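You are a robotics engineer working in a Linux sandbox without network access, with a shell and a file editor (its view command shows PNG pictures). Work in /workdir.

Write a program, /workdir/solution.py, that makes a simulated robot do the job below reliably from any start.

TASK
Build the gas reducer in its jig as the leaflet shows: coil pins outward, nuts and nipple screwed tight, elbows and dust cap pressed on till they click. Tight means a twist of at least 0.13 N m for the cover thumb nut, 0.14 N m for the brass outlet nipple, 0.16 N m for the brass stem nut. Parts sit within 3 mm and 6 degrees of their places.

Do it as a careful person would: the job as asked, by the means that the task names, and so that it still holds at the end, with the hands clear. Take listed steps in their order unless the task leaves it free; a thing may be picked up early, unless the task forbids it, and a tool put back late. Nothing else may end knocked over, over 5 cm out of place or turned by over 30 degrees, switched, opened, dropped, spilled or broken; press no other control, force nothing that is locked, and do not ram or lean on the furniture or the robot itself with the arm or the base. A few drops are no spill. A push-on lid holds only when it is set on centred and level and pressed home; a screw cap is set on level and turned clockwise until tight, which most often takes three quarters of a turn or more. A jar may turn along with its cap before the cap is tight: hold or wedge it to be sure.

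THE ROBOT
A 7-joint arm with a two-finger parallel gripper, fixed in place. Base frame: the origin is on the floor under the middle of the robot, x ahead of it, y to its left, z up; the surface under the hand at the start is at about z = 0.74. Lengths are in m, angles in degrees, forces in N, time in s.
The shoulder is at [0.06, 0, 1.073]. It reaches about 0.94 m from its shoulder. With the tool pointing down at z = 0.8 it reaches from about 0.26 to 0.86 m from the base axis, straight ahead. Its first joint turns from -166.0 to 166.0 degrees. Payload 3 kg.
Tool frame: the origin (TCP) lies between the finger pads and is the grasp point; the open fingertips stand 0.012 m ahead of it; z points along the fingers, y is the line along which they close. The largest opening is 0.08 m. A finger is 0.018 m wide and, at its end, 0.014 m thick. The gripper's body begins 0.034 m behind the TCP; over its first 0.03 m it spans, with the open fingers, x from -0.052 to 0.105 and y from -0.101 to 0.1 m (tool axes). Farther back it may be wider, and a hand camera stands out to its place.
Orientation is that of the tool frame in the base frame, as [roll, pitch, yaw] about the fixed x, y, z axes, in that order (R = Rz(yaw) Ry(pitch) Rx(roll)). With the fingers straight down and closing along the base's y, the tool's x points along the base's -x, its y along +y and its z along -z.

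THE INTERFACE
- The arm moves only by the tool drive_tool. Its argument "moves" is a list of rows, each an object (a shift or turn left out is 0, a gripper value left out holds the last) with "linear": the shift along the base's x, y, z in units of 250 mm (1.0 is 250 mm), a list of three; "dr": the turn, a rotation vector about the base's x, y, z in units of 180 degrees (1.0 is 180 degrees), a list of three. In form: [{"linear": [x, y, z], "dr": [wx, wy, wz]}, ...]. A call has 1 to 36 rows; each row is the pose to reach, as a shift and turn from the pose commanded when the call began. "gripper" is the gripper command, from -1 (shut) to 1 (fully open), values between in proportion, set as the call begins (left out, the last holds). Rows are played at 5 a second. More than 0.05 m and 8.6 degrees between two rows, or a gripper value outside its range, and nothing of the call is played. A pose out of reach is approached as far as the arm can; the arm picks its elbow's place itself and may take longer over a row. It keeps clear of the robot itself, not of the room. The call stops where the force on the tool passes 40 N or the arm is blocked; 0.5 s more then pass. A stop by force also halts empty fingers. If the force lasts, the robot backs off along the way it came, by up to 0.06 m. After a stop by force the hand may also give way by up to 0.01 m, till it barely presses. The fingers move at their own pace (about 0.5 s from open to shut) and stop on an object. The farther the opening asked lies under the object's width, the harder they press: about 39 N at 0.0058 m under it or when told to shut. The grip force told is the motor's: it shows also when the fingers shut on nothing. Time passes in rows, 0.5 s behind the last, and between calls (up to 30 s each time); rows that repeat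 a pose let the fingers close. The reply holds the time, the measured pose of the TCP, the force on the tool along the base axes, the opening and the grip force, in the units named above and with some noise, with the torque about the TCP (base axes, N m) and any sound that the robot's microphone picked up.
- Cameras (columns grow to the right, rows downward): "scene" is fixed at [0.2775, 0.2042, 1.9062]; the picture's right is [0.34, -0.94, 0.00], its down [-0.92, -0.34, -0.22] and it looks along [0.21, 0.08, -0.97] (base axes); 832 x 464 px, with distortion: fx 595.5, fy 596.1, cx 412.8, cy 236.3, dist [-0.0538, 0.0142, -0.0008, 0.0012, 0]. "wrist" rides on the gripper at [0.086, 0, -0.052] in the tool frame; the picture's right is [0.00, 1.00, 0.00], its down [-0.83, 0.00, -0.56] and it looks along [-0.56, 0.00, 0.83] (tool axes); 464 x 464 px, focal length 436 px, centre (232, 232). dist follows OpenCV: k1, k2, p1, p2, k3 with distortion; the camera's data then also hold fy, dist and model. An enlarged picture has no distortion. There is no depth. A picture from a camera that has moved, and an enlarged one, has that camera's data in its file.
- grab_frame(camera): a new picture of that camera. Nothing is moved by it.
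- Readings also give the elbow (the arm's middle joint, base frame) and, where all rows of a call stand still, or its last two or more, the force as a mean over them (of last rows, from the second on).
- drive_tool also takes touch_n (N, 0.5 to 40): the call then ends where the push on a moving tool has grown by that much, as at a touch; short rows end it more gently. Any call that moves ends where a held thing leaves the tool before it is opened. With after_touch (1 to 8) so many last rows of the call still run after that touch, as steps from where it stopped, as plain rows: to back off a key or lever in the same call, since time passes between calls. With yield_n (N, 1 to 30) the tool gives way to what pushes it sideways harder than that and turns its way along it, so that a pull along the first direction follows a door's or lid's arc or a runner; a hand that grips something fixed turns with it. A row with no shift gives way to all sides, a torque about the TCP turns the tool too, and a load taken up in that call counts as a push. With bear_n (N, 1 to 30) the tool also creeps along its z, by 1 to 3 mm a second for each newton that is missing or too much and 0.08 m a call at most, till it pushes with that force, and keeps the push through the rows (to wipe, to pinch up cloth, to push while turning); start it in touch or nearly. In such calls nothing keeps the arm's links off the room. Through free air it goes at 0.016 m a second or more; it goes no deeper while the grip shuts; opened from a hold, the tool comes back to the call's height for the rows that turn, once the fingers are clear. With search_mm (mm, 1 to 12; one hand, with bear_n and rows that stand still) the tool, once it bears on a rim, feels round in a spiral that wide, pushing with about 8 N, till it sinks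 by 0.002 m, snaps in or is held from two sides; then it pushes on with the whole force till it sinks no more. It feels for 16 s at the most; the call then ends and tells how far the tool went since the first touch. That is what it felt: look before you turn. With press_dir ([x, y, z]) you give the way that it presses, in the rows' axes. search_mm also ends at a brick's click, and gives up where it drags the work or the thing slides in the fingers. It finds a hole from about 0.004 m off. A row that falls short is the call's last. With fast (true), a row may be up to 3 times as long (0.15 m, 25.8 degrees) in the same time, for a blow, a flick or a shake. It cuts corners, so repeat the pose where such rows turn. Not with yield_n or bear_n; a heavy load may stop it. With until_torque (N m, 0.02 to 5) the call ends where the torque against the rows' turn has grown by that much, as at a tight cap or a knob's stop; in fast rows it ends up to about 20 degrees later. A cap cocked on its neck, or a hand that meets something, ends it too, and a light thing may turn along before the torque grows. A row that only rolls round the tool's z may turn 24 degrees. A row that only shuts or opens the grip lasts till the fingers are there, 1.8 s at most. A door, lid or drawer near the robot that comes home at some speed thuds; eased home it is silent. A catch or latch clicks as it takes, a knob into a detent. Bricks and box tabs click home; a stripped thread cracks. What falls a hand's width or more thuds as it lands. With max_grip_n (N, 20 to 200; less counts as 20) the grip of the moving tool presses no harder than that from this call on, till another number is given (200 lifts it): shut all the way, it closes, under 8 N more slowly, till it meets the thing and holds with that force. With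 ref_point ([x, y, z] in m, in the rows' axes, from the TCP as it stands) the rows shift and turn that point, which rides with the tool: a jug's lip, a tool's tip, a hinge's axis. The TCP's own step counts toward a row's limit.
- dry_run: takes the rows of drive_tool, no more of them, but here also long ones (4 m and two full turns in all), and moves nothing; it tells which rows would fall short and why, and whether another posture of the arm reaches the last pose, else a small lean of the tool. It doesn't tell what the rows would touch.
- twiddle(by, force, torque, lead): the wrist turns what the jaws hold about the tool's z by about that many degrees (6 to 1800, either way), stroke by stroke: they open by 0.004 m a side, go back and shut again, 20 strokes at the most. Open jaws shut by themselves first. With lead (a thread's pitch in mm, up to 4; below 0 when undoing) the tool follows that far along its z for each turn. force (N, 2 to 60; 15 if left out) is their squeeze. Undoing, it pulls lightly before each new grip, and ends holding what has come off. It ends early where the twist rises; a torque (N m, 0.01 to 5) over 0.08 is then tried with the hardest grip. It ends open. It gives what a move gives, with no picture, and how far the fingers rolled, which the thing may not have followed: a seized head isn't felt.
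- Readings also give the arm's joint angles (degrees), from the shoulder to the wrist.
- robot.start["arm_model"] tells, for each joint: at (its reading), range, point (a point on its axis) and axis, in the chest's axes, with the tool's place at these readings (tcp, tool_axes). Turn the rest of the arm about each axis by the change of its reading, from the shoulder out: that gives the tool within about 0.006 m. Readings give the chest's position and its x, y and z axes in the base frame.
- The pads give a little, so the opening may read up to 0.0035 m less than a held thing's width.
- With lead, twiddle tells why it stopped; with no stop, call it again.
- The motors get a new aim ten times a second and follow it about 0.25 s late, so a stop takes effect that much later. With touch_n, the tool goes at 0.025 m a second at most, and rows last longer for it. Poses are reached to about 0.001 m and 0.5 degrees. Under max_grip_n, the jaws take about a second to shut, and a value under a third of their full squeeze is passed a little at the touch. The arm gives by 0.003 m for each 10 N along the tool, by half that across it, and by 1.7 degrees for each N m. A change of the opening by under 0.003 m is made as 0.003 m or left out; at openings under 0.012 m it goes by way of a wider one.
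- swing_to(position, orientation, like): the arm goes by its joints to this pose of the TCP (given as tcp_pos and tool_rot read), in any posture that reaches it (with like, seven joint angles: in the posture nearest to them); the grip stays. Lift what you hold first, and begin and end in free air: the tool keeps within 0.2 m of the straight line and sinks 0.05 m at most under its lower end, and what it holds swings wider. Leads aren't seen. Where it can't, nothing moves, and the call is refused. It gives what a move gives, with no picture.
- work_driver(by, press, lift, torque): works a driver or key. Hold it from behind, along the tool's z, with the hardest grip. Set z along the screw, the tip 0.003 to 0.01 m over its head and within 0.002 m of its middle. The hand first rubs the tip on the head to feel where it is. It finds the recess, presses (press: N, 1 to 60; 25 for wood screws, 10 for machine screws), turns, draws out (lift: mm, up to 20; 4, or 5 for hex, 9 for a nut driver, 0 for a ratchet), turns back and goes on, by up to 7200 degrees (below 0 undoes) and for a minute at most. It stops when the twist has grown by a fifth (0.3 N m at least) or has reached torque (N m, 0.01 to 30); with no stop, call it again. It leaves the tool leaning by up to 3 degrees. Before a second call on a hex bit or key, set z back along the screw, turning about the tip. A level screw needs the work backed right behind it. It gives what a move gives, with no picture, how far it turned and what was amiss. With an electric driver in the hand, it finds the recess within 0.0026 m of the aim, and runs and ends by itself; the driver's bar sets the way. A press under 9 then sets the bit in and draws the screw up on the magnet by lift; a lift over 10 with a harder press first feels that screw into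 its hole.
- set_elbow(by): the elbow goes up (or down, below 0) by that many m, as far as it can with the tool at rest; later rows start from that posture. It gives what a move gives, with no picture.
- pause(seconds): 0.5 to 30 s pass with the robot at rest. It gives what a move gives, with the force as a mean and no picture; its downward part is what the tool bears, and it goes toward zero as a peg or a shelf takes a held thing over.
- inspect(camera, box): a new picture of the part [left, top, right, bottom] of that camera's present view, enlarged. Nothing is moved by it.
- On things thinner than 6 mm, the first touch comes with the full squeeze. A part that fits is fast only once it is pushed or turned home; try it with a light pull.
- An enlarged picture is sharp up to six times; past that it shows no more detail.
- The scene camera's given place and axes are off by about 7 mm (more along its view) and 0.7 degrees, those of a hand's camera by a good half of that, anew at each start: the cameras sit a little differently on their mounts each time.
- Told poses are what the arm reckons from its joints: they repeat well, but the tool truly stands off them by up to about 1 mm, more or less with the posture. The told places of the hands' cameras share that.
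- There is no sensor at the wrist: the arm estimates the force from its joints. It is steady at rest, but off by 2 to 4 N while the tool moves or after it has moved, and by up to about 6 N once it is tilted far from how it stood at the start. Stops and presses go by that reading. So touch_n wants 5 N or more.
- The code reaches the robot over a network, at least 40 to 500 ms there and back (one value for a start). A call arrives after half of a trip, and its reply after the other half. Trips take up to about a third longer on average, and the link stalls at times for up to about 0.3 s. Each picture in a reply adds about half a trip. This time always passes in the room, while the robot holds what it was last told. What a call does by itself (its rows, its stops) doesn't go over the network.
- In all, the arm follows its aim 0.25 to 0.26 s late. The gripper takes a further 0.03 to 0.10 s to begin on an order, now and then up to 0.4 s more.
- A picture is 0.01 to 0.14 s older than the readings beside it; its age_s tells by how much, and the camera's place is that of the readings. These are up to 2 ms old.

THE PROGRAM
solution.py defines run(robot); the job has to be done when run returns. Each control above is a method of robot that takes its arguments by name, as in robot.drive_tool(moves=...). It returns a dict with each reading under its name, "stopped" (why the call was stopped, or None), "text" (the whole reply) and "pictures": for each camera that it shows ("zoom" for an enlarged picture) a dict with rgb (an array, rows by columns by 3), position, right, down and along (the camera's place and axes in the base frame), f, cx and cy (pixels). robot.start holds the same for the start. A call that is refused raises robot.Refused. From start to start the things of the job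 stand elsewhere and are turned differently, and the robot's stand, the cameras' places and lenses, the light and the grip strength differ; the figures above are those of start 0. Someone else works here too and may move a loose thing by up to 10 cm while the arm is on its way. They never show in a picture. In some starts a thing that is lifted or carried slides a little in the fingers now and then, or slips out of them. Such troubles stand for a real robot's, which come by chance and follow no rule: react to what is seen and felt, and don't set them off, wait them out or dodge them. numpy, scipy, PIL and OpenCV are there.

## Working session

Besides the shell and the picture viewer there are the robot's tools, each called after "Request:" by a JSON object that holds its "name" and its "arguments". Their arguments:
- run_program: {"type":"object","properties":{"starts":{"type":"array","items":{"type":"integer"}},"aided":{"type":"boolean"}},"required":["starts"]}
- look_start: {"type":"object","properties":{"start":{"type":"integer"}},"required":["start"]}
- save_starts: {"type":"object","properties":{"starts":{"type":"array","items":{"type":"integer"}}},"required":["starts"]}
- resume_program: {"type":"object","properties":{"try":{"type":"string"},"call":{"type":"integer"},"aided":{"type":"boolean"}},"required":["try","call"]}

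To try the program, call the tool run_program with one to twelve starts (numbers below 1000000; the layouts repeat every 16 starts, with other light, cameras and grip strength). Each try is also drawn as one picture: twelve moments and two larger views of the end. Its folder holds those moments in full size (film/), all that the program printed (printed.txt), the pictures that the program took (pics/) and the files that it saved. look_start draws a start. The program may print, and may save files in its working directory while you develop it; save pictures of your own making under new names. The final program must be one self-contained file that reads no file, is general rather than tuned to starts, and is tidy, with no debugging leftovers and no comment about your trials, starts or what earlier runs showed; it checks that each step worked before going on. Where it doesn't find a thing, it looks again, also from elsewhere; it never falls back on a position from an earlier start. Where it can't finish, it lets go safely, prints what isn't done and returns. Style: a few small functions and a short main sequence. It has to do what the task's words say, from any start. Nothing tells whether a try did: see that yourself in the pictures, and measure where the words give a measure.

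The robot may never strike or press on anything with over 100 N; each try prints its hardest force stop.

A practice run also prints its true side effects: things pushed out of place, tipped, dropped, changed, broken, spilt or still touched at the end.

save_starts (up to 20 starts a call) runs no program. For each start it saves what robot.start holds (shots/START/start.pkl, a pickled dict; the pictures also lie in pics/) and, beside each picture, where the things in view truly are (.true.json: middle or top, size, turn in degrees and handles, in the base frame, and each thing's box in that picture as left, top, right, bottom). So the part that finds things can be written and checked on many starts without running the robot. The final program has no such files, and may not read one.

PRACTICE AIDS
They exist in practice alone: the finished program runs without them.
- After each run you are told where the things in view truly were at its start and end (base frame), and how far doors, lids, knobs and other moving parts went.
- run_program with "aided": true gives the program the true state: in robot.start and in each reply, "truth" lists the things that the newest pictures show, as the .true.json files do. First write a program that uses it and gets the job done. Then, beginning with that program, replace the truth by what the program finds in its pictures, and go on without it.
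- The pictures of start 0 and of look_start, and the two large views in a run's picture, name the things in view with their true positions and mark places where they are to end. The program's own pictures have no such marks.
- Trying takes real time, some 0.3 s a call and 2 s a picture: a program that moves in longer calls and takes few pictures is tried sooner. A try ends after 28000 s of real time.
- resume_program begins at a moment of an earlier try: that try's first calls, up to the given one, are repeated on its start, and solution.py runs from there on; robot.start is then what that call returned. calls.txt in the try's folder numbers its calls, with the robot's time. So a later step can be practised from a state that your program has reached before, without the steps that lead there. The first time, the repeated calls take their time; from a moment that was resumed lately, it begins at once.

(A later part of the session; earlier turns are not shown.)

```bash
cd /workdir && cat src/g_seeing.py
```

```text
# ---------------------------------------------------------------- finding things

CELL = 4
CHART = (600, 600)
SPOTS = [polar(radius, bearing) for radius, step in ((390, 32), (690, 21)) for bearing in range(-130, 140, step)]
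OTHER_SPOTS = [polar(radius, bearing) for radius, step in ((300, 30), (540, 20), (840, 16)) for bearing in range(-120, 130, step)]


def chart_cells(points):
    """Where points lie on a chart, which is a coarse map of the bench."""
    return tuple(np.moveaxis(np.clip((points[..., :2] + 1200) // CELL, 0, 599).astype(int), -1, 0))


def chart_point(cell):
    return np.append((np.array(cell) + 0.5) * CELL - 1200, 0)


def overview(point):
    """A tool pose, high over everything, from which the camera looks down on a point of the bench."""
    out, radii = (point - SHOULDER)[:2], (250, 390, 660, 890)
    place = polar(np.interp(norm(out), radii, (330, 420, 580, 640)), heading(out), 1060)
    return shift(*place) @ downward(heading(out), np.interp(norm(out), radii, (35, 30, 15, 5)))


def patches(mask, least):
    """The connected patches of a mask that have at least so many pixels, the largest first."""
    _, labels, stats, _ = cv2.connectedComponentsWithStats(mask.astype(np.uint8))
    return [labels == i for i in np.argsort(-stats[:, 4]) if i and stats[i, 4] >= least]


def best_rectangle(bare, length, width, open_side=False):
    """The pose of the rectangle on a chart that is least bare inside and most bare around; its +y side may be open."""
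    found, (x, y) = [], (np.indices((131, 131)) - 65) * CELL
    for yaw in range(0, 360 if open_side else 180, 2):
        u, v, _ = np.moveaxis(apply(turn(z=-yaw), np.stack([x, y, 0 * x], -1)), -1, 0)
        beyond = np.maximum(abs(u) - length / 2, abs(v) - width / 2)
        inside, rim = (beyond < 0) & (beyond > -25), (beyond >= 0) & (beyond < 12) & ((v < 0) | (not open_side))
        score = cv2.filter2D(np.float32(bare), -1, rim / rim.sum() - inside / inside.sum())
        found.append((score.max(), yaw, chart_point(np.unravel_index(score.argmax(), CHART))))
    _, yaw, middle = max(found, key=lambda triple: triple[0])
    return shift(*middle) @ turn(z=yaw)


def overlay(view, patch, thing, reach):
    """Slides a thing level to where it best fills a patch of the picture; returns how well, and the thing there."""
    scale = view.scale(thing.middle())
    mask = view.cover(apply(thing.pose, thing.part.shape.skin(round(min(0.9 / scale, 1.2), 1) + 0.1)))
    padded = np.pad(np.float32(patch), span := int(reach * scale) + 1)
    inside, around = (cv2.matchTemplate(padded, np.float32(m), cv2.TM_CCORR) for m in (mask, grown(mask, 5 * scale) & ~mask))
    score = inside / (mask.sum() + around + 1)
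    step = np.array(cv2.minMaxLoc(score)[3]) - span
    moved = view.on_level(view.project(thing.middle()) + step, thing.middle()[2]) - thing.middle()
    return float(score.max()), Thing(thing.part, shift(*moved) @ thing.pose)


def coloured(tints, colour):
    """The share of these tints that a part of this colour may show, from pale to deep."""
    off, way = tints - GREY, np.subtract(colour, GREY)
    depth = np.clip(off @ way / (way @ way + 1e-9), 0.6, 2.2)
    return (norm(off - np.outer(depth, way), axis=1) < 0.17 + 0.15 * norm(way)).mean()


def guesses(view, patch, green, level):
    """Things that would make about this patch in the picture, each with how well it fills it, the best first."""
    pixel, radius = cv2.minEnclosingCircle(np.float32(view.grid[patch]))
    radius /= view.scale(view.on_level(pixel, level))
    found = []
    for part in PARTS:
        for rest in part.rests if coloured(view.tint[patch] - green, part.colour) > 0.25 and part.radius > 0.45 * radius else ():
            if norm(apply(rest, part.points)[:, :2], axis=1).max() > 1.8 * radius:
                continue
            at = view.on_level(pixel, level + apply(rest, part.middle)[2])
            period = part.period if abs(rest[2, 2]) > 0.99 else 360
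            for sector in range(0, period, 90):
                yaws = range(sector, min(period, sector + 90), 6 if part.radius > 25 else 15)
                things = [Thing(part, shift(*at[:2], level) @ turn(z=yaw) @ rest) for yaw in yaws]
                found.append(max((overlay(view, patch, thing, 0.6 * radius) for thing in things), key=lambda pair: pair[0]))
    return sorted(found, key=lambda pair: -pair[0])


def settle(view, thing, reach, others):
    """Fits a thing that rests within reach of its pose to the picture; returns it with the share of edges that match."""
    part, centre = thing.part, shift(*thing.middle())
    poses = [centre @ turn(z=a) @ inv(centre) @ thing.pose for a in (0, -3, 3, -6, 6)] + part.lookalikes(thing.pose)
    fits = [measure(view, part.shape, pose, shift(*apply(pose, part.middle)), (1, 1, 0.02, 0.01, 0.01, 4), others)
            for pose in scan(view.coarser(160), part.shape, poses, part.middle, reach, others)[:2]]
    return Thing(part, *max(fits, key=lambda pair: pair[1], default=(thing.pose, 0.0)))


def propped(view, thing, others):
    """A thing that matches poorly as it is may lean on something; returns the better of the two fits."""
    part, centre, points = thing.part, shift(*thing.middle()), thing.points()
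    tips = [centre @ turn(*way) @ inv(centre) for way in ring(13, 0, 8)]
    poses = [raised(tip, points[:, 2].min() - apply(tip, points)[:, 2].min()) @ thing.pose for tip in tips]
    fits = [measure(view, part.shape, pose, shift(*apply(pose, part.middle)), (1, 1, 0.7, 5, 5, 5), others)
            for pose in scan(view.coarser(160), part.shape, poses, part.middle, 6, others)[:3]]
    return Thing(part, *max(fits + [(thing.pose, thing.match)], key=lambda pair: pair[1] + 0.1 * (pair[0] is thing.pose)))


def refit(view, thing, others):
    """Fits a thing that should be at its pose to the picture; another pose near by has to match clearly better."""
    part, frame = thing.part, view.facing(thing.middle())
    poses = [frame @ shift(z=deeper) @ turn(x=tipped) @ inv(frame) @ thing.pose for deeper in (0, -4, 4, -8, 8) for tipped in (0, -8, 8)]
    poses += part.lookalikes(thing.pose) if part.period < 360 else []
    starts = scan(view.coarser(200), part.shape, poses, part.middle, 10, others, frame[:3, 2])
    fits = [measure(view, part.shape, thing.pose, frame, (1, 1, 0.05, 1, 1, 1), others)]
    fits += [measure(view, part.shape, pose, frame, (1, 1, 1, 3, 2, 2), others) for pose in starts[:2]]
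    return Thing(part, *max(fits, key=lambda pair: pair[1] + 0.07 * (pair is fits[0])))


def tumbled(view, part, ground):
    """Fits a part that lies any way round on or over a point to the picture."""
    tips = [np.eye(4)] + [turn(*way) for way in ring(25, 0, 6)]
    turns = [tip @ turn(z=yaw) @ way for tip in tips for way in [np.eye(4)] + part.lying
             for yaw in range(0, part.period if abs(way[2, 2]) > 0.99 else 360, 6 if part.radius > 60 else 15)]
    middles = [view.on_level(view.project(ground), ground[2] + z) for z in (-15, 10, 35)]
    poses = [shift(*middle) @ way @ shift(*-part.middle) for middle in middles for way in turns]
    fits = [measure(view, part.shape, pose, view.facing(apply(pose, part.middle)), (2, 2, 12, 10, 10, 10))
            for pose in scan(view.coarser(112), part.shape, poses, part.middle, 0.5 * part.radius + 4)[:8]]
    return Thing(part, *max(fits, key=lambda pair: pair[1], default=(poses[0], 0.0)))


def changes(view, before, region, size):
    """Pixels in a region around which a picture has edges that an earlier one from the same place has not."""
    fresh = (view.edginess - [cv2.dilate(layer, np.ones((5, 5))) for layer in before.edginess]).max(0)
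    score = cv2.GaussianBlur(np.float32((fresh > 0.4) & region), (0, 0), 0.8 * size) * size
    for _ in range(3):
        _, most, _, pixel = cv2.minMaxLoc(score)
        if most > 0.2:
            yield pixel
        cv2.circle(score, pixel, int(2 * size), 0, -1)


class Bench:
    """What is known about the bench: its top, the fixtures, the parts, and other things that are in the way."""

    def __init__(self, arm):
        self.arm, self.level, self.green = arm, 740.0, np.array([-0.25, -0.16])
        self.bare, self.clutter = np.zeros(CHART, bool), np.ones(CHART, bool)
        self.fixtures, self.portraits, self.things = {}, {}, []

    def top(self):
        """The chart of the whole top: the hull of what was seen bare."""
        chart, cells = np.zeros(CHART, np.uint8), cv2.findNonZero(np.uint8(grown(grown(self.bare, -3), 3)))
        return (chart if cells is None else cv2.fillConvexPoly(chart, cv2.convexHull(cells), 1)) > 0

    def shapes(self, without=None):
        return join([shape.at(pose) for shape, pose in self.fixtures.items()]
                    + [thing.shape() for thing in self.things if thing is not without])

    def hiding(self, without=None):
        return self.shapes(without) + fingers(self.arm.gap).at(self.arm.pose)

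    def relief(self, without=None):
        ground = np.kron(np.float32(self.level + 40 * (self.clutter & grown(self.top(), -1))), np.ones((CELL, CELL), np.float32))
        return Relief(self.level, ground).plus(self.shapes(without).skin(1.2))

    def travel(self, goal, load=NOTHING, relief=None, gap=None):
        self.arm.go(*route(self.arm, goal, relief or self.relief(), load), gap=gap)

    def busy(self, view):
        """The pixels that do not have the top's colour."""
        return norm(view.tint - self.green, axis=2) > 0.15

    def strange(self, view):
        """The pixels on the top that show something other than the top itself and the known things."""
        ground = view.on_level(view.grid, self.level)
        scale = view.scale(view.on_level(view.centre, self.level))
        known = view.cover(self.shapes().skin(1.2), 2.5 * scale + 1) | view.cover(LEAFLET.at(self.fixtures[LEAFLET]).skin(1.2), 10 * scale)
        return self.busy(view) & grown(self.top(), -2)[chart_cells(ground)] & ~known

    def chart(self, view):
        greenish = view.tint[(view.tint < (-0.1, -0.02)).all(2)]
        if len(greenish) > 30000:
            self.green = np.median(greenish, axis=0)
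        self.bare[chart_cells(view.on_level(view.grid[grown(~self.busy(view), -2)], self.level))] = True
        return view

    def sweep(self, spots):
        """Goes over those spots that lie on or near the top, always to the nearest, and yields a picture of each."""
        spots = [(spot, overview(spot)) for spot in spots]
        while True:
            near = grown(self.top(), 20)
            choice = [i for i, (spot, _) in enumerate(spots) if near[chart_cells(spot)] or not near.any()]
            if not choice:
                return
            self.travel(spots.pop(min(choice, key=lambda i: norm((spots[i][1] - self.arm.pose)[:3, 3])))[1], gap=80)
            yield self.chart(self.arm.view())

    def locate(self, shape, outline, turns, views):
        """The pose of a fixture whose base plate has about this outline on the chart."""
        plate = shape.solids[0][0]
        middle = (plate.low + plate.high) / 2
        view = min(views, key=lambda v: norm(v.project(raised(outline, self.level)[:3, 3]) - v.centre))
        poses = [raised(outline, self.level) @ turn(z=a + b) @ shift(*-middle[:2]) for a in turns for b in (-3, 0, 3)]
        pose = scan(view, shape, poses, middle, 15)[0]
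        return measure(view, shape, pose, pose, (2, 2, 0.05, 0.01, 0.01, 2))

    def view_jig(self, yaw, pitch):
        """A picture of the whole jig."""
        tool, middle = downward(yaw, pitch), apply(self.fixtures[JIG], (0, -20, 40))
        self.travel(shift(*middle - apply(tool @ self.arm.mount, (0, -25, 270))) @ tool, gap=80)
        return self.arm.view()

    def calibrate(self):
        """Fits the jig's pose and the camera's true place on the hand to pictures of the jig from all sides."""
        arm, jig = self.arm, self.fixtures[JIG]
        views = [self.view_jig(azimuth(jig) + yaw, pitch) for yaw, pitch in ((0, 30), (-75, 0), (45, 0), (165, 0))]
        sights = [(v, JIG, lambda x, v=v: inv(v.told @ nudge(x[6:])) @ jig @ nudge(x)) for v in views]
        x, match = fit(sights, (5, 5, 5, 0.2, 0.2, 2, 3, 3, 4, 0.4, 0.4, 0.4), (5, 4, 3, 2, 1.4, 1, 0.6, 0.4, 0.3))
        if match < 0.3:
            raise Trouble('the jig does not look as it should')
        self.fixtures[JIG], arm.correction = jig @ nudge(x), nudge(x[6:])
        self.level = self.fixtures[JIG][2, 3]

    def track(self, *riding):
        """Measures the casting anew, as it has some play in the jig, and returns the picture.

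        The fitted things and these go along with it.
        """
        jig = self.fixtures[JIG]
        view = self.view_jig(azimuth(jig) + 30, 25)
        others = join(thing.shape() for thing in self.things) + fingers(80).at(self.arm.pose)
        pose, match = measure(view, CASTING, jig, jig, (1.6, 1.6, 0.02, 0.01, 0.01, 1), others.around(jig[:3, 3], 300))
        if match > 0.2:
            self.fixtures[JIG] = pose
            for thing in self.things:
                if thing.fitted or thing in riding:
                    thing.pose = pose @ inv(jig) @ thing.pose
        return view

    def recognise(self, centre, radius):
        """The part that lies about this point, from an enlarged picture; None if nothing there is one."""
        view = self.arm.view(centre, radius + 9)
        small, others = view.coarser(112), self.hiding().around(centre, radius + 150)
        strange = self.strange(small)
        patch = strange & (norm(small.grid - small.project(centre), axis=2) < (radius + 3) * small.scale(centre))
        found = guesses(small, patch, self.green, self.level) if patch.sum() > 20 else []
        things = [settle(view, guess, 6, others) for fill, guess in found[:12] if fill > max(0.3, found[0][0] - 0.35)]
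        for thing in things:
            thing.match *= overlay(small, strange, thing, 0)[0] ** 0.5
        best = max((thing for thing in things if thing.match > 0.1), key=lambda thing: thing.match, default=None)
        if best and best.match < 0.35 and others.around(best.middle(), best.part.radius + 3).solids:
            best = propped(view, best, others)
        if not best or best.match < 0.22:
            return None
        if best.part is GASKET and best.pose[2, 3] > self.level + 6:
            poses = [raised(best.pose, -12) @ turn(z=a) for a in range(0, 180, 3)]
            self.fixtures[GASKET_REST] = scan(small, GASKET_REST, poses, np.zeros(3), 8)[0]
        return best

    def take_stock(self, view):
        """Forgets the things that have gone from this picture, makes out the new ones, and charts what else is there."""
        open_view = ~view.cover(fingers(self.arm.gap).at(self.arm.pose).skin(0.3), 4)
        whole, bare = grown(np.pad(open_view, 1), -4)[1:-1, 1:-1], open_view & ~grown(self.busy(view), 3)
        self.things = [thing for thing in self.things if thing.fitted or not
                       (bare & (mask := view.cover(thing.points()))).sum() > 0.4 * mask.sum() + 20]
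        strange, tried = self.strange(view) & open_view, np.zeros_like(bare)
        while found := patches(grown(strange & ~tried, 1), 90):
            pixel, radius = cv2.minEnclosingCircle(np.float32(view.grid[found[0]]))
            centre, before = view.on_level(pixel, self.level + 8), (strange & found[0]).sum()
            radius /= view.scale(centre)
            if 6 < radius < 110 and whole[found[0]].all() and (thing := self.recognise(centre, radius)):
                self.things.append(thing)
                strange &= self.strange(view)
            if (strange & found[0]).sum() > 0.8 * before:
                tried |= found[0]
        cells = chart_cells(view.on_level(view.grid, self.level))
        for mask in [open_view] + patches(strange, 90):
            self.clutter[cells[0][mask], cells[1][mask]] = mask is not open_view

    def inspect(self, thing):
        """Where a thing in the fingers or in a fixture is, measured against the fixtures that show beside it."""
        middle, reach = thing.middle(), thing.part.radius + 12
        view, others = self.arm.view(middle, reach), self.hiding(thing).around(middle, 200)
        fixed = (CASTING.at(self.fixtures[JIG]) + RACK.at(self.fixtures[RACK])).around(middle, reach + 10)
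        drift, match = measure(view, fixed, np.eye(4), view.facing(middle), (1, 1, 0.05, 0.01, 0.01, 0.01), others + thing.shape())
        return refit(View(view.picture, inv(view.told) @ inv(drift) @ view.pose) if match > 0.25 else view, thing, others)

    def check_rack(self):
        """Measures the rack anew, as it is light and may have been shifted."""
        self.travel(overview(self.fixtures[RACK][:3, 3]), gap=80)
        self.portraits[RACK] = self.arm.view()
        pose, match = self.locate(RACK, raised(self.fixtures[RACK], -self.level), [0], [self.portraits[RACK]])
        if match > 0.3:
            self.fixtures[RACK] = pose

    def loose(self, part):
        return [thing for thing in self.things if thing.part is part and not thing.fitted]

    def rummage(self, part):
        """Looks for a part on the jig and the rack: where they differ from their portraits, and on its peg."""
        arm, relief, found = self.arm, self.relief(), []
        for shape, before in self.portraits.items():
            self.travel(before.told @ inv(arm.mount), gap=80)
            view, middle = arm.view(), self.fixtures[shape][:3, 3]
            size = part.radius * view.scale(middle)
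            for pixel in changes(view, before, view.cover(shape.at(self.fixtures[shape]).skin(1.2), size + 3), size):
                ground = relief.under(view, pixel)
                found.append(tumbled(arm.view(ground, 1.5 * part.radius + 8), part, ground))
            if shape is RACK and part in PEGS:
                thing = Thing(part, self.fixtures[RACK] @ PEGS[part])
                found.append(settle(arm.view(thing.middle(), part.radius + 9), thing, 2, self.hiding()))
                found[-1].match -= 0.2
        found = [thing for thing in found if thing.match > 0.28 and not any(
            other.part is part and norm(other.middle() - thing.middle()) < 10 for other in self.things)]
        self.things += sorted(found, key=lambda thing: -thing.match)[:1]

    def doubtful(self):
        """The places in reach where there is something that has not been made out."""
        middles = [chart_point(np.argwhere(patch).mean(0)) for patch in patches(self.clutter & grown(self.top(), -2), 8)]
        return [point for point in middles if norm((point - SHOULDER)[:2]) < 920]

    def search(self, part, count=1, near=()):
        """Looks for parts of a kind till so many are known: at these places, on the fixtures, then all over the bench."""
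        def look(spots):
            views = self.sweep(spots)
            while len(self.loose(part)) < count and (view := next(views, None)):
                self.take_stock(view)

        look(near)
        if len(self.loose(part)) < count:
            self.rummage(part)
        for spots in (self.doubtful, lambda: SPOTS, self.doubtful, lambda: OTHER_SPOTS):
            look(spots())
        return self.loose(part)

    def find_fixtures(self, views):
        """Finds the leaflet, the jig and the rack in these pictures, and learns how the camera sits."""
        def find_leaflet():
            self.fixtures[LEAFLET] = raised(best_rectangle(self.bare, 426, 100, True), self.level) @ shift(y=-52)

        find_leaflet()
        self.fixtures[JIG], _ = self.locate(JIG, best_rectangle(self.bare, 249, 221), (0, 90, 180, 270), views)
        self.calibrate()
        self.bare[:] = False
        views = [self.chart(View(view.picture, self.arm.correction)) for view in views]
        find_leaflet()
        bare = self.bare.copy()
        bare[chart_cells(JIG.at(self.fixtures[JIG]).skin(1.2))] = True
        self.fixtures[RACK], match = self.locate(RACK, best_rectangle(bare, 220, 110), (0, 180), views)
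        if match < 0.3:
            raise Trouble('the rack does not look as it should')

    def survey(self):
        """Finds the fixtures and takes stock of the parts."""
        views = [self.chart(self.arm.view())]
        for spots in (SPOTS, OTHER_SPOTS, SPOTS):
            views = list(self.sweep(spots)) + views
            try:
                self.find_fixtures(views)
                break
            except Trouble as trouble:
                print(f'Looking again, since {trouble}.')
        else:
            raise Trouble('the jig and the rack are not to be found')
        self.things += [Thing(part, self.fixtures[RACK] @ peg) for part, peg in PEGS.items()]
        for view in self.sweep(SPOTS):
            self.take_stock(view)
        self.check_rack()
        self.portraits[JIG] = self.track()
```

```bash
cd /workdir && cat src/h_work.py
```

```text
# ---------------------------------------------------------------- handling parts

@dataclass
class Step:
    """A part and its place in the jig. The fingers bring it to `stop` over that place, or to `slack` over it at the least."""
    part: Part
    place: np.ndarray
    stop: float = 0.0
    slack: float = 2.5
    press: float = 0.0
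    twist: float = 0.0
    pitch: float = 1.0


def free_spots(bench, relief, count=2):
    """Places in easy reach that have the most room around them."""
    free = grown(bench.top(), -5) & (relief.heights[::CELL, ::CELL] < bench.level + 1)
    distance = norm(np.moveaxis(np.indices(CHART), 0, -1) * CELL - 1200 - SHOULDER[:2], axis=2)
    room = np.minimum(CELL * cv2.distanceTransform(np.uint8(free), cv2.DIST_L2, 3), 130) - np.maximum(abs(distance - 540) - 110, 0)
    for _ in range(count):
        cell = np.unravel_index((room - abs(distance - 540) / 20).argmax(), CHART)
        cv2.circle(room, cell[::-1], 25, -999, -1)
        yield shift(*chart_point(cell)[:2], bench.level)


def plan(bench, thing, goal, lean):
    """The next carry for a thing, or None, and whether it ends at the goal rather than at a place to take it from anew."""
    part, relief, rack = thing.part, bench.relief(thing), bench.fixtures[RACK]

    def turned(places, rests):
        return [pose for place in places for yaw in range(0, 360, 15) for rest in rests
                if relief.clearance(pose := place @ turn(z=yaw) @ rest, part.points) > -13]

    def first(ways):
        return next((way for way in itertools.islice(ways, 8) if bench.arm.reaches([way.tool, way.end()])), None)

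    def leading(ways, count, targets, lean):
        """Those of the first ways after which one of these targets can be reached, the easiest pair first."""
        pairs = [(way, next(carries(Thing(part, way.target), targets, relief, lean), None)) for way in itertools.islice(ways, count)]
        return [way for _, way in sorted((way.effort + after.effort, way) for way, after in pairs if after)]

    if way := first(carries(thing, part.variants(goal), relief, lean)):
        return way, True
    spots, upright = list(free_spots(bench, relief)), thing.pose[2, 2] > 0.9
    stands = turned([rack @ hole for hole in part.holes], [np.eye(4)])
    if upright and part is not ELBOW or not part.holes:
        stands = turned(spots if upright else spots + [rack @ flat for flat in RACK_FLATS], part.rests[:1])
    way = first(leading(carries(thing, stands, relief, 56), 8, part.variants(goal), lean))
    if not way or way.effort > 16:
        way = first(leading(carries(thing, turned(spots, part.rests[1:]), relief, 56), 48, stands, 56)) or way
    return way, False


def rough_grasp(bench, thing):
    """A grasp across a thing's centre, however it lies: good enough to bring it to a better place."""
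    points, relief, ways = thing.points(), bench.relief(), []
    for yaw, pitch in itertools.product(range(0, 360, 10), PITCHES):
        tool = shift(*points.mean(0)) @ downward(yaw, pitch) @ shift(z=-3)
        x, y, _ = apply(inv(tool), points).T
        width = 2 * abs(y[abs(x) < 11]).max() + 3
        if width < 74 and strain(tool) < 40 and on_pads(apply(inv(tool := lifted(tool, width, relief)), points.mean(0))):
            ways.append(Carry(strain(tool) + width / 10 + abs(pitch) / 20, tool, inv(tool) @ thing.pose, width, None))
    for way in sorted(ways)[:12]:
        if bench.arm.reaches([way.tool]):
            return way
    raise Trouble(f'the hand cannot get at the {thing.part.name}')


def hover(bench, tool, part):
    """Brings the open hand to where the camera sees the part that the tool would hold at this pose."""
    relief, pose = bench.relief(), tool @ shift(z=-30 - part.radius)
    bench.travel(raised(pose, max(0, 10 - relief.clearance(pose, hand_points(80)))), relief=relief, gap=80)


def pick(bench, thing, way):
    """Looks closely at a thing and takes it, unless it lies otherwise than was planned for."""
    arm, part, before = bench.arm, thing.part, thing.pose
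    hover(bench, way.tool, part)
    seen = settle(arm.view(thing.middle(), part.radius + 10), thing, 6, bench.hiding(thing).around(thing.middle(), 200))
    if seen.match < 0.25:
        raise Trouble(f'the {part.name} is not where it was')
    thing.pose = seen.pose
    moved = part.like(thing.pose, before) @ inv(before)
    if norm(turn_of(moved)) > 15:
        return False
    tool = moved @ way.tool
    arm.go(raised(tool, max(part.height, 20)), gap=opening(way.width), rest=0)
    if arm.feel(tool) > 3.5:
        raise Trouble(f'the fingers met something on the way to the {part.name}')
    thing.held = inv(arm.pose) @ thing.pose
    arm.grip(0)
    if not arm.holding or way.target is not None and not -5 < arm.gap - way.width < 2:
        raise Trouble(f'the fingers missed the {part.name}')
    return True


def lower(bench, thing, target, slack):
    """Lines the held thing up over its target and lowers it; returns whether it came to within `slack` of that."""
    arm, part = bench.arm, thing.part
    thing.pose = arm.pose @ thing.held
    seen = bench.inspect(thing)
    if seen.match < 0.22:
        raise Trouble(f'the {part.name} does not lie in the fingers as it should')
    thing.held = inv(arm.pose) @ seen.pose
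    tool = part.like(target, seen.pose) @ inv(thing.held)
    arm.go(raised(tool, (arm.pose - tool)[2, 3] - 3))
    arm.feel(raised(tool, -0.5))
    if (arm.pose - tool)[2, 3] > slack:
        arm.drive([arm.aim] * 3, bear_n=8, search_mm=3, press_dir=[0, 0, -1])
    thing.pose = arm.pose @ thing.held
    return (arm.pose - tool)[2, 3] < slack


def bring(bench, thing, way, slack):
    """Carries the held thing to its target."""
    relief, body = bench.relief(thing), np.vstack([thing.part.points * (k, k, 1) for k in (1, 0.6, 0.1)])
    above = 8 - relief.clearance(way.target, body)
    bench.travel(raised(way.end(), above), apply(thing.held, body), relief)
    for _ in range(3):
        if lower(bench, thing, way.target, slack):
            return
        bench.arm.go(raised(bench.arm.aim, above - (thing.pose - way.target)[2, 3]))
    raise Trouble(f'the {thing.part.name} does not go in')


def let_go(bench, thing):
    """Opens the fingers and lifts them clear of the thing."""
    arm, thing.held = bench.arm, None
    arm.grip(min(arm.gap + 9, 80) if arm.holding else max(arm.gap, 20))
    arm.go(raised(arm.aim, thing.part.height + 12), rest=0)


def seated(bench, thing, step, tool):
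    """Looks from up to three sides whether a thing stands at its pose; if it is seen elsewhere, that is noted."""
    part, centre = thing.part, shift(*thing.middle())
    sides = sorted((centre @ downward(leaning(tool)[0] + a) for a in (60, -60, 120, -120, 180)), key=strain)
    for side in [tool] + sides[:2]:
        hover(bench, side, part)
        seen = bench.inspect(thing)
        off = inv(thing.pose) @ part.like(seen.pose, thing.pose)
        turned = angle(off[:3, 2], UP) if step.twist else norm(turn_of(off))
        if seen.match > 0.25 and norm(apply(off, part.middle) - part.middle) < 2.7 and turned < 5:
            return True
    if seen.match < 0.3:
        raise Trouble(f'the {part.name} did not stay where it was put')
    thing.pose = seen.pose
    return False


def set_aside(bench, thing):
    """Puts the held thing down on a free place, whichever way it lies in the fingers."""
    arm, relief, lean = bench.arm, bench.relief(thing), leaning(bench.arm.aim)[1:]
    load, middle = apply(thing.held, thing.part.points), apply(thing.held, thing.part.middle)
    tools = [spot @ downward(yaw, *lean) @ shift(*-middle) for spot in free_spots(bench, relief) for yaw in range(0, 360, 15)]
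    tools = [raised(tool, -relief.clearance(tool, np.vstack([load, hand_points(opening(arm.gap))]))) for tool in tools]
    tool = min(tools, key=lambda tool: strain(tool) + tool[2, 3] / 2)
    bench.travel(raised(tool, 25), load, relief)
    arm.feel(raised(tool, -1))


def free_hand(bench, thing):
    """Puts the thing down if it is in the fingers and lifts them clear; returns where it left them."""
    arm = bench.arm
    if arm.holding and thing.held is not None:
        with contextlib.suppress(Trouble):
            arm.relax()
            set_aside(bench, thing)
    place = thing.middle() if thing.held is None else apply(arm.pose @ thing.held, thing.part.middle)
    with contextlib.suppress(Trouble):
        let_go(bench, thing)
    arm.relax()
    return place


def start_over(bench, thing):
    """Frees the hand, forgets where the thing was and looks for it there."""
    count, places = len(bench.loose(thing.part)), [free_hand(bench, thing), thing.middle()]
    bench.things.remove(thing)
    bench.search(thing.part, count, places)


def press_home(arm, step, clicks):
    """Presses the held part down till a click has been heard."""
    for force in (step.press, 30, 30):
        arm.drive([arm.aim] * 12, bear_n=force)
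        if arm.clicks > clicks:
            return
    raise Trouble(f'the {step.part.name} does not click home')


def screw_tight(arm, step):
    for _ in range(5):
        arm.read(arm.robot.twiddle(by=1800, force=15, torque=step.twist, lead=step.pitch))
        if 'torque asked for' in arm.stopped:
            return
    raise Trouble(f'the {step.part.name} does not get tight')


def install(bench, thing, step, way):
    """Puts the held thing into its place, makes it fast and looks whether it sits there; returns whether it does."""
    arm, clicks, fast = bench.arm, bench.arm.clicks, bool(step.press or step.twist)
    bring(bench, thing, way, step.slack - step.stop)
    tool, seen = arm.aim, inv(thing.held)
    if fast and angle(seen[:3, 2], -UP) > 6 or step.twist and norm(seen[:2, 3]) > 2.5:
        raise Trouble(f'the {thing.part.name} has slid in the fingers')
    if step.press:
        press_home(arm, step, clicks)
    if step.twist:
        screw_tight(arm, step)
    let_go(bench, thing)
    thing.pose, thing.fitted = thing.part.like(bench.fixtures[JIG] @ step.place, thing.pose), fast
    arm.relax()
    portrait = bench.track(thing)
    if seated(bench, thing, step, tool):
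        thing.fitted, bench.portraits[JIG] = True, portrait
    elif fast:
        raise Trouble(f'the {thing.part.name} is fast, but does not sit as it should')
    return thing.fitted


def advance(bench, thing, step, rough):
    """Carries a thing once, into its place or to where it can be taken better; returns whether it is fitted."""
    part, goal = thing.part, raised(bench.fixtures[JIG] @ step.place, step.stop)
    if part.holes and thing.pose[2, 2] < 0.9:
        bench.check_rack()
    way, final = (None, False) if rough else plan(bench, thing, goal, 3 if step.press or step.twist else 25)
    if not pick(bench, thing, way := way or rough_grasp(bench, thing)):
        return False
    if final:
        return install(bench, thing, step, way)
    if way.target is None:
        start_over(bench, thing)
    else:
        bring(bench, thing, way, 3)
        let_go(bench, thing)
        thing.pose = part.like(way.target, thing.pose)
        bench.arm.relax()
    return False


def fit_part(bench, step):
    """Finds the step's part and works on it till it is seen in its place."""
    part, thing, troubles = step.part, None, 0
    for _ in range(14):
        if thing not in bench.things:
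            if not (things := bench.search(part)):
                raise Trouble(f'no {part.name} is to be found')
            thing = sorted(things, key=lambda thing: -thing.match)[troubles // 2 % len(things)]
        try:
            if advance(bench, thing, step, troubles == 3):
                return
            troubles += troubles == 3
        except Trouble as trouble:
            if thing.fitted:
                raise
            print(f'Trying again, since {trouble}.')
            troubles += 1
            start_over(bench, thing)
            bench.track()
    raise Trouble(f'the {part.name} cannot be fitted')


STEPS = [Step(NARROW_SPRING, shift(30, 0, 24)), Step(SEAT, shift(-32, 0, 24.8)), Step(LEVER, shift(z=42)),
         Step(GASKET, shift(z=56), 5.7, 10), Step(DIAPHRAGM, shift(z=57.5)), Step(WIDE_SPRING, shift(z=60.2)),
         Step(COVER, shift(z=59), slack=3.5), *(Step(THUMB_NUT, shift(x, y, 63), 4, 8.5, twist=0.2) for x, y in STUDS),
         Step(STRAINER, shift(94, 0, 32), 3, 12), Step(COPPER_WASHER, shift(0, -98, 46), 2, 6),
         Step(CAP, shift(94, 0, 42.2), slack=4, press=25), Step(NIPPLE, shift(0, -98, 35.2) @ turn(z=6), 4, 11, twist=0.21, pitch=1.5),
         *(Step(ELBOW, shift(x, -98, 32) @ turn(z=-90), 2, 8, press=25) for x in (-46, 46)),
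         Step(COIL, shift(-102, 0, 46)), Step(STEEL_WASHER, shift(-102, 0, 85), 2, 6),
         Step(STEM_NUT, shift(-102, 0, 86.8), 4, 9, twist=0.24)]


def run(robot):
    bench, steps = Bench(Arm(robot)), list(STEPS)
    try:
        bench.survey()
        while steps:
            fit_part(bench, steps[0])
            steps.pop(0)
        print('The gas reducer is built.')
    except (Trouble, robot.Refused) as trouble:
        print(f'Stopped, since {trouble}. Not fitted: {", ".join(step.part.name for step in steps)}.')
    with contextlib.suppress(Trouble, robot.Refused):
        for thing in bench.things:
            if thing.held is not None:
                free_hand(bench, thing)
        bench.arm.go(raised(bench.arm.aim, 80), gap=80)
```

```bash
cd /workdir && cat src/a_geometry.py src/b_solids.py src/c_parts.py
```

```text
"""Builds the gas reducer in its jig, step by step as its leaflet shows.

Lengths are in mm and angles in degrees; a pose is a 4x4 matrix. Every part has a small solid model that is
fitted to the wrist camera's pictures: on the bench, in the fingers and in its final place.
"""
import contextlib
import functools
import heapq
import itertools
from dataclasses import dataclass, field

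import cv2
import numpy as np
from scipy.spatial.transform import Rotation


class Trouble(Exception):
    """A step did not work out."""


# ---------------------------------------------------------------- poses

inv = np.linalg.inv
norm = np.linalg.norm
NOTHING = np.empty((0, 3))
UP = np.array([0.0, 0.0, 1.0])


def shift(x=0.0, y=0.0, z=0.0):
    pose = np.eye(4)
    pose[:3, 3] = x, y, z
    return pose


def turn(x=0.0, y=0.0, z=0.0):
    """The pose of a rotation vector."""
    pose = np.eye(4)
    pose[:3, :3] = cv2.Rodrigues(np.radians([x, y, z]))[0]
    return pose


def nudge(six):
    return shift(*six[:3]) @ turn(*six[3:6])


def raised(pose, by):
    return shift(z=by) @ pose


def turn_of(pose):
    return Rotation.from_matrix(pose[:3, :3]).as_rotvec(degrees=True)


def apply(pose, points):
    return np.asarray(points) @ pose[:3, :3].T + pose[:3, 3]


def unit(v):
    return v / (norm(v, axis=-1, keepdims=True) + 1e-12)


def heading(v):
    return np.degrees(np.arctan2(v[1], v[0]))


def angle(a, b):
    return np.degrees(np.arccos(np.clip(unit(a) @ unit(b), -1, 1)))


def wrap(a, period=360):
    return (a + period / 2) % period - period / 2


def downward(yaw, pitch=0.0, roll=0.0):
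    """A tool that points down; the camera looks the way of `yaw`, and a positive pitch raises it."""
    return turn(z=yaw) @ turn(y=pitch) @ turn(x=roll) @ turn(y=180)


def leaning(tool):
    """The yaw, pitch and roll of a tool pose, as `downward` takes them."""
    return Rotation.from_matrix((tool @ turn(y=180))[:3, :3]).as_euler('ZYX', degrees=True)


# ---------------------------------------------------------------- solids

def steps_between(a, b, step):
    return np.linspace(a, b, int(norm(np.subtract(b, a)) / step) + 2)


def along_line(a, b, gap=1.0):
    """Points on a straight edge, with their tangents."""
    count = int(np.clip(norm(b - a) / gap + 0.37, 1, 24))
    points = a + np.outer((np.arange(count) + 0.5) / count, b - a)
    return points, np.tile(unit(b - a), (count, 1))


def ring(radius, height, count):
    a = np.arange(count) * 2 * np.pi / count
    return np.stack([radius * np.cos(a), radius * np.sin(a), np.full(count, float(height))], 1)


class Lathe:
    """A turned solid: its outer and inner profile as (radius, height) from the bottom up."""

    def __init__(self, outer, inner=()):
        self.outer, self.inner = np.array(outer, float), np.array(inner, float).reshape(-1, 2)
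        radius = self.outer[:, 0].max()
        self.low, self.high = np.array([-radius, -radius, outer[0][1]]), np.array([radius, radius, outer[-1][1]])

    def contains(self, p, margin):
        r, h = np.hypot(p[:, 0], p[:, 1]), p[:, 2]
        within = r < np.interp(h, self.outer[:, 1], self.outer[:, 0]) + margin
        if len(self.inner):
            within &= r > np.interp(h, self.inner[:, 1], self.inner[:, 0], left=-99, right=-99) - margin
        return within

    def edges(self, eye):
        for r, h in np.vstack([self.outer, self.inner]):
            points = ring(r, h, 120 if r > 25 else 40)
            yield points, unit(np.cross([0, 0, 1], points))
        for (r0, h0), (r1, h1) in zip(self.outer, self.outer[1:]):
            if h1 - h0 > 1.5:
                cosine = (r0 + (eye[2] - h0) * (r1 - r0) / (h1 - h0)) / (norm(eye[:2]) + 1e-9)
                for side in (-1, 1) if abs(cosine) < 1 else ():
                    a = np.radians(heading(eye)) + side * np.arccos(cosine)
                    way = np.array([np.cos(a), np.sin(a)])
                    yield along_line(np.append(r0 * way, h0), np.append(r1 * way, h1), 0.6)

    @functools.cache
    def skin(self, step):
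        back = self.inner[::-1] if len(self.inner) else self.outer[[-1, 0]] * (0, 1)
        profile = np.vstack([self.outer, back, self.outer[:1]])
        return np.vstack([ring(r, h, int(6.3 * r / step) + 1)
                          for a, b in zip(profile, profile[1:]) for r, h in steps_between(a, b, step)])


class Spring(Lathe):
    """A helix of round wire with flat ends."""

    def __init__(self, radius, height, turns, wire, flat=0.5):
        super().__init__([(radius + wire, 0), (radius + wire, height)])
        a = np.radians(np.arange(0, 360 * turns, 4))
        rise = np.interp(a / (2 * np.pi), [flat, turns - flat], [wire, height - wire])
        self.path = np.stack([radius * np.cos(a), radius * np.sin(a), rise], 1)
        self.wire = wire

    def contains(self, p, margin):
        return np.zeros(len(p), bool)

    def edges(self, eye):
        path = self.path[::3]
        tangents = unit(np.gradient(path, axis=0))
        across = unit(np.cross(tangents, eye - path)) * self.wire
        return [(path + across, tangents), (path - across, tangents)]

    def skin(self, step):
        return np.vstack([self.path + side * self.wire * way for way in np.eye(3) for side in (-1, 1)])


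class Block:
    """A box, given by its spans along x, y and z; its edges may be rounded."""

    def __init__(self, spans, rounding):
        self.low, self.high = np.array(spans, float).T
        self.rounding, self.core = rounding, (self.low + rounding, self.high - rounding)
        self.corners = np.array(list(itertools.product(*zip(*self.core))))

    def contains(self, p, margin):
        return norm(p - np.clip(p, *self.core), axis=1) <= max(self.rounding + margin, 0)

    def edges(self, eye):
        for i, k in itertools.product(range(8), (1, 2, 4)):
            if not i & k:
                points, tangents = along_line(self.corners[i], self.corners[i + k])
                for side in {-self.rounding, self.rounding}:
                    yield points + side * unit(np.cross(tangents, eye - points)), tangents

    @functools.cache
    def skin(self, step):
        spans = [steps_between(a, b, step) for a, b in zip(self.low, self.high)]
        faces = [np.meshgrid(*(span[[0, -1]] if i == k else span for i, span in enumerate(spans))) for k in range(3)]
        return np.vstack([np.reshape(face, (3, -1)).T for face in faces])


class Shape:
    """Solids at their poses. Those that are not `drawn` hide things and take up room, but give no edges."""

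    def __init__(self, solids=()):
        self.solids = list(solids)

    def __add__(self, other):
        return Shape(self.solids + other.solids)

    def at(self, pose):
        return Shape((solid, pose @ own, drawn) for solid, own, drawn in self.solids)

    def around(self, point, reach):
        """Only the solids that come within reach of a point."""
        def distance(solid, own):
            p = apply(inv(own), point)
            return norm(p - np.clip(p, solid.low, solid.high))

        return Shape(entry for entry in self.solids if distance(*entry[:2]) < reach)

    def plain(self):
        return Shape((solid, own, False) for solid, own, _ in self.solids)

    def contains(self, points, margin):
        hit = np.zeros(len(points), bool)
        for solid, own, _ in self.solids:
            p = (points - own[:3, 3]) @ own[:3, :3]
            near = np.flatnonzero(((p > solid.low - margin) & (p < solid.high + margin)).all(1))
            hit[near] |= solid.contains(p[near], margin)
        return hit

    def edges(self, eye):
        """Points and tangents of all edges and outlines, for an eye at that place."""
        points, tangents = [NOTHING], [NOTHING]
        for solid, own, drawn in self.solids:
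            for p, t in solid.edges(apply(inv(own), eye)) if drawn else ():
                points.append(apply(own, p))
                tangents.append(t @ own[:3, :3].T)
        return np.vstack(points), np.vstack(tangents)

    def hides(self, points, eye):
        steps = np.geomspace(0.5, min(130, 0.8 * norm(points - eye, axis=1).min()), 40)
        rays = points[:, None] + steps[:, None] * unit(eye - points)[:, None]
        return self.contains(rays.reshape(-1, 3), -0.12).reshape(len(points), -1).any(1)

    def skin(self, step):
        """Points all over the surface, that far apart."""
        return np.vstack([NOTHING] + [apply(own, solid.skin(step)) for solid, own, _ in self.solids])


def one(solid):
    return Shape([(solid, np.eye(4), True)])


def lathe(outer, inner=(), x=0, y=0):
    return one(Lathe(outer, inner)).at(shift(x, y))


def block(*spans, rounding=0):
    return one(Block(spans, rounding))


def join(shapes):
    return sum(shapes, Shape())


# ---------------------------------------------------------------- the parts, the jig and the hand

def barrel(radius, low, high, chamfer=0.0, foot=0.0):
    """The profile of a cylinder with chamfers at its top and its foot; a bore's chamfer is negative."""
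    profile = [(radius - foot, low), (radius, low + foot), (radius, high - abs(chamfer)), (radius - chamfer, high)]
    return list(dict.fromkeys(profile))


def lugs(thickness):
    return join(lathe(barrel(9, 0, thickness), barrel(3.4, 0, thickness), x, y) for x, y in STUDS)


def pinch(width, x=0.0, y=0.0, z=0.0, line=(0, 1, 0)):
    """A way to hold a part: its width there, the point between the pads, and the line along which they close."""
    return width, np.array([x, y, z]), unit(np.array(line, float))


@dataclass(eq=False)
class Part:
    """A kind of part. Its frame stands on the middle of its foot, as it sits in the finished reducer.

    It serves the same after a turn by `period` about its z. `lying` are the other ways in which it comes to rest,
    and `holes` the places in the rack that hold it upright.
    """
    name: str
    shape: Shape
    colour: tuple
    pinches: list
    period: int = 1
    lying: list = field(default_factory=list)
    holes: list = field(default_factory=list)

    def __post_init__(self):
        self.points = self.shape.skin(1.2)
        low, high = self.points.min(0), self.points.max(0)
        self.middle, self.height = (low + high) / 2, high[2]
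        self.radius = norm(self.points - self.middle, axis=1).max()
        coiled = isinstance(self.shape.solids[0][0], Spring)
        self.spins = range(20, 360, 20) if coiled else {60: (15, 30, 45), 360: (180,)}.get(self.period, ())
        turned = [way @ shift(*-self.middle) for way in [np.eye(4)] + self.lying]
        self.rests = [raised(way, -apply(way, self.points)[:, 2].min()) for way in turned]

    def variants(self, pose):
        return [pose @ turn(z=a) for a in range(0, 360, max(self.period, 15))]

    def lookalikes(self, pose):
        """Turns about its own z that a coarse look does not tell from this pose."""
        return [pose @ turn(z=a) for a in self.spins]

    def like(self, pose, other):
        """The variant of a pose that is turned most like the other one."""
        return pose @ turn(z=self.period * round(heading((inv(pose) @ other)[:3, 0]) / self.period))


# Tints of the parts against that of the bench top.
BRASS, GREY, BLUE, CREAM = (0.4, -0.38), (0.25, 0.11), (-0.23, 0.38), (0.27, -0.03)
ORANGE, RED, COPPER = (0.87, -0.35), (1.0, 0.12), (0.7, -0.25)
STUDS = [(-53.03, 53.03), (53.03, -53.03), (53.03, 53.03), (-53.03, -53.03)]
ON_SIDE, ON_HEAD, ENDWISE = turn(y=90), turn(y=180), (0, 0, 1)
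DIAGONALS = [(1, 1, 0), (1, 1.7, 0), (1.7, 1, 0)]
BARB = lathe(barrel(7.3, 8, 36.2, 1), barrel(6, 15, 36.2)) + join(lathe(barrel(8.2, h, h + 0.05)) for h in (21, 27, 33))
HEXAGON = join(block((-9.5, 9.5), (-5.48, 5.48), (12.6, 20.5)).at(turn(z=a)) for a in (0, 60, 120))

NARROW_SPRING = Part('narrow spring', one(Spring(5.95, 17.8, 5, 0.8, 0.57)), GREY, [pinch(13.5, z=13)], lying=[ON_SIDE])
WIDE_SPRING = Part('wide spring', one(Spring(8.55, 20, 4, 0.85, 0.55)), GREY, [pinch(18.8, z=14)], lying=[ON_SIDE])
SEAT = Part('valve seat', lathe(barrel(5, 0, 8.2, 0, 0.8) + barrel(8, 8.2, 17.3, 0.8, 0.8), barrel(2.35, 17.2, 17.3)),
            BRASS, [pinch(16, z=13.5)], lying=[turn(y=69), ON_SIDE, ON_HEAD])
LEVER = Part('lever', block((-39.8, 39.8), (-5.6, 5.6), (0, 8)) + lathe(barrel(2.55, 8, 12, 0.5))
             + lathe(barrel(1.35, -13.2, 13.2)).at(shift(-10, 0, 4) @ turn(x=90)), BRASS, [pinch(11.2, 12, 0, 4.5)], 360)
GASKET = Part('gasket', lathe(barrel(68, 0, 1.5), barrel(56.85, 0, 1.5)) + lugs(1.5), CREAM, [pinch(11.2, 0, 62.4, 5)], 90)
GASKET.rests.append(shift(z=12))
DIAPHRAGM = Part('diaphragm', lathe(barrel(68, 0, 1.5) + barrel(35.8, 1.5, 2.7) + barrel(6.5, 2.7, 15.3, 1)) + lugs(1.5),
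                 ORANGE, [pinch(13, z=10, line=line) for line in DIAGONALS], 90)
COVER = Part('cover', lathe(barrel(68, 0, 4) + [(60, 4)]) + lathe([(60, 4), (42, 12), (16, 15.6)]).plain()
             + lathe(barrel(16, 15.6, 27.8, 1.2) + barrel(11.1, 27.8, 28.2)) + lugs(4),
             GREY, [pinch(32, z=27, line=line) for line in DIAGONALS], 90)
THUMB_NUT = Part('thumb nut', lathe(barrel(7.2, 0, 5) + barrel(10, 5, 16, 0.6, 0.6), barrel(3.3, 0, 16)),
                 GREY, [pinch(20, z=19), pinch(20, z=11)], lying=[ON_SIDE, ON_HEAD])
STRAINER = Part('strainer', lathe(barrel(6, 0, 30, 1.1, 1.1)), BRASS, [pinch(12, z=25), pinch(30, z=15, line=ENDWISE)],
                lying=[ON_SIDE], holes=[shift(80, -28, 12)])
COPPER_WASHER = Part('copper washer', lathe(barrel(12.5, 0, 1.8, 0.4, 0.4), barrel(8.54, 0, 1.8)), COPPER, [pinch(25, z=0.9)])
STEEL_WASHER = Part('steel washer', lathe(barrel(12, 0, 1.8, 0.4, 0.4), barrel(6.33, 0, 1.8)), GREY, [pinch(24, z=0.9)])
CAP = Part('dust cap', lathe(barrel(14.5, 0, 21, 0.7), barrel(11.2, 0, 21)) + lathe(barrel(14.5, 21, 23.5, 0.7, 0.7)),
           RED, [pinch(29, z=16)], lying=[ON_SIDE, ON_HEAD])
NIPPLE = Part('nipple', HEXAGON + lathe(barrel(6, 1, 55)).plain()
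              + lathe(barrel(7.75, 0, 12.6, 0, 0.7) + barrel(7.9, 20.5, 54) + [(8.6, 56.4), (7.5, 62)], barrel(6.6, 0, 62)),
              BRASS, [pinch(15.8, z=42), pinch(62, z=31, line=ENDWISE)], 60, [turn(y=92.3)], [shift(-70, 28, 8)])
ELBOW = Part('elbow', lathe(barrel(6.9, 0, 5, 0, 1.2) + barrel(6.9, 6.9, 14) + barrel(10.85, 14, 42, 2, 2)) + BARB.at(shift(z=31) @ ON_SIDE),
             GREY, [pinch(21.7, z=34), pinch(47, 12.7, 0, 31, (1, 0, 0)), pinch(42, z=21, line=ENDWISE)], 360,
             [turn(y=5.8) @ turn(x=90), turn(y=5.8) @ turn(x=-90)], [shift(55, 28, 8), shift(-5, 28, 8)])
COIL = Part('coil', block((-20, 20), (-18, 18), (0, 38.9), rounding=3.8) + lathe(barrel(11.5, 38.9, 39), barrel(6.1, 38.9, 39))
            + join(block((-31, -20), span, (28, 28.8)) for span in ((-11, -5), (5, 11))), BLUE,
            [pinch(36, z=30), pinch(40, z=34, line=(1, 0, 0))], 360)
STEM_NUT = Part('stem nut', lathe(barrel(8.2, 0, 5) + barrel(12, 5, 16, 0.6, 0.6), barrel(4.3, 0, 16)),
                BRASS, [pinch(24, z=11)], lying=[ON_SIDE, ON_HEAD])
PARTS = [NARROW_SPRING, WIDE_SPRING, SEAT, LEVER, GASKET, DIAPHRAGM, COVER, THUMB_NUT, STRAINER, COPPER_WASHER,
         STEEL_WASHER, CAP, NIPPLE, ELBOW, COIL, STEM_NUT]

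CASTING = join([
    lathe(barrel(68, 6, 56, 0.6), barrel(57.9, 24, 56)), lathe(barrel(58, 6, 24)).plain(),
    lathe(barrel(4.4, 24, 34, 1.2), x=30), lathe(barrel(10, 24, 33, 0.6), barrel(5.2, 24, 33, -0.8), x=-32),
    lathe(barrel(17, 6, 42.1, 0.6) + barrel(10.93, 42.1, 54, 0.55), barrel(6.3, 42, 54, -1), x=94),
    lathe(barrel(16.6, 31, 47.5, 0.3), barrel(8.3, 31, 46, -0.8) + barrel(13, 46, 47.5), y=-98),
    lathe(barrel(5.8, 46, 83.2, 1.9) + barrel(4, 83.2, 94.8, 1), x=-102),
    *(lathe(barrel(13.95, 31, 46, 0.57), barrel(7.3, 31, 46, -1), x, -98) for x in (-46, 46)),
    *(lathe(barrel(8.85, 10, 56, 0.5) + barrel(3, 56, 70.4, 1), (), x, y) for x, y in STUDS),
    *(block(x, y, z) for y in ((-11.8, -6.8), (6.8, 11.8)) for x, z in
      [((-15.9, -4.1), (24, 43.9)), ((-15.9, -13.3), (43.9, 52.85)), ((-6.7, -4.1), (43.9, 52.85))]),
    (block((-61, 61), (-113, -63), (6, 31)) + block((-124, -60), (-22, 22), (6, 46)) + block((60, 80), (-12, 12), (6, 31))).plain()])
BOLT = lathe(barrel(6.4, 6, 6.75)) + lathe(barrel(4.8, 6, 11)).plain()
NEST = block((-75, 75), (-112, -88), (6, 17)) + block((-30, 30), (-127, -116), (6, 17)) + block((-116, -91), (-35, 35), (6, 17))
JIG = join([block((-124.7, 124.7), (-131, 89.7), (0, 5.35)), CASTING, NEST.plain(),
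            *(BOLT.at(shift(x, y)) for x in (-110, 110) for y in (-117, 75))])

PEGS = {COPPER_WASHER: shift(-80, -28, 29), STEEL_WASHER: shift(-27, -28, 29)}
RACK = join([block((-110, 110), (-55, 55), (0, 20)),
             lathe(barrel(10, 20, 29) + barrel(8, 29, 33.3, 0.7), (), -80, -28),
             lathe(barrel(8, 20, 29) + barrel(5.8, 29, 33.3, 0.7), (), -27, -28),
             *(lathe(barrel(r, 19.9, 20), (), x, y) for r, x, y in
               [(5.35, 27, -28), (6.35, 80, -28), (8.35, -70, 28), (7.35, -5, 28), (7.35, 55, 28)])])
RACK_FLATS = [shift(x, y, 20) for x, y in ((-38, 36), (25, 36), (54, -36), (92, 20))]
GASKET_REST = join(block((-72, 72), span, (0, 12)) for span in ((-35, -25), (25, 35))) + block((-8, 8), (-25, 25), (0, 5))
LEAFLET = block((-213, 213), (0, 310), (-1, 0)).at(turn(x=60))

PALM = join([block((-18, 18), (-101, 101), (-70, -34)), block((-27, 27), (-101, 101), (-110, -70)),
             block((-52, 80), (-14, 14), (-85, -62)), block((-52, -18), (-14, 14), (-62, -46)),
             block((-11, 11), (-15, 15), (-12, 12)).at(shift(92, 0, -66) @ turn(y=-34)), lathe(barrel(50, -270, -110))])
FINGER = block((-9, 9), (0, 14), (-10, 12.7)) + block((-11, 11), (0, 24), (-35, -10))


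def fingers(gap):
    return FINGER.at(shift(y=gap / 2)) + FINGER.at(turn(z=180) @ shift(y=gap / 2))


@functools.cache
def hand_points(gap):
    return np.vstack([PALM.skin(6), fingers(gap).skin(3)])
```

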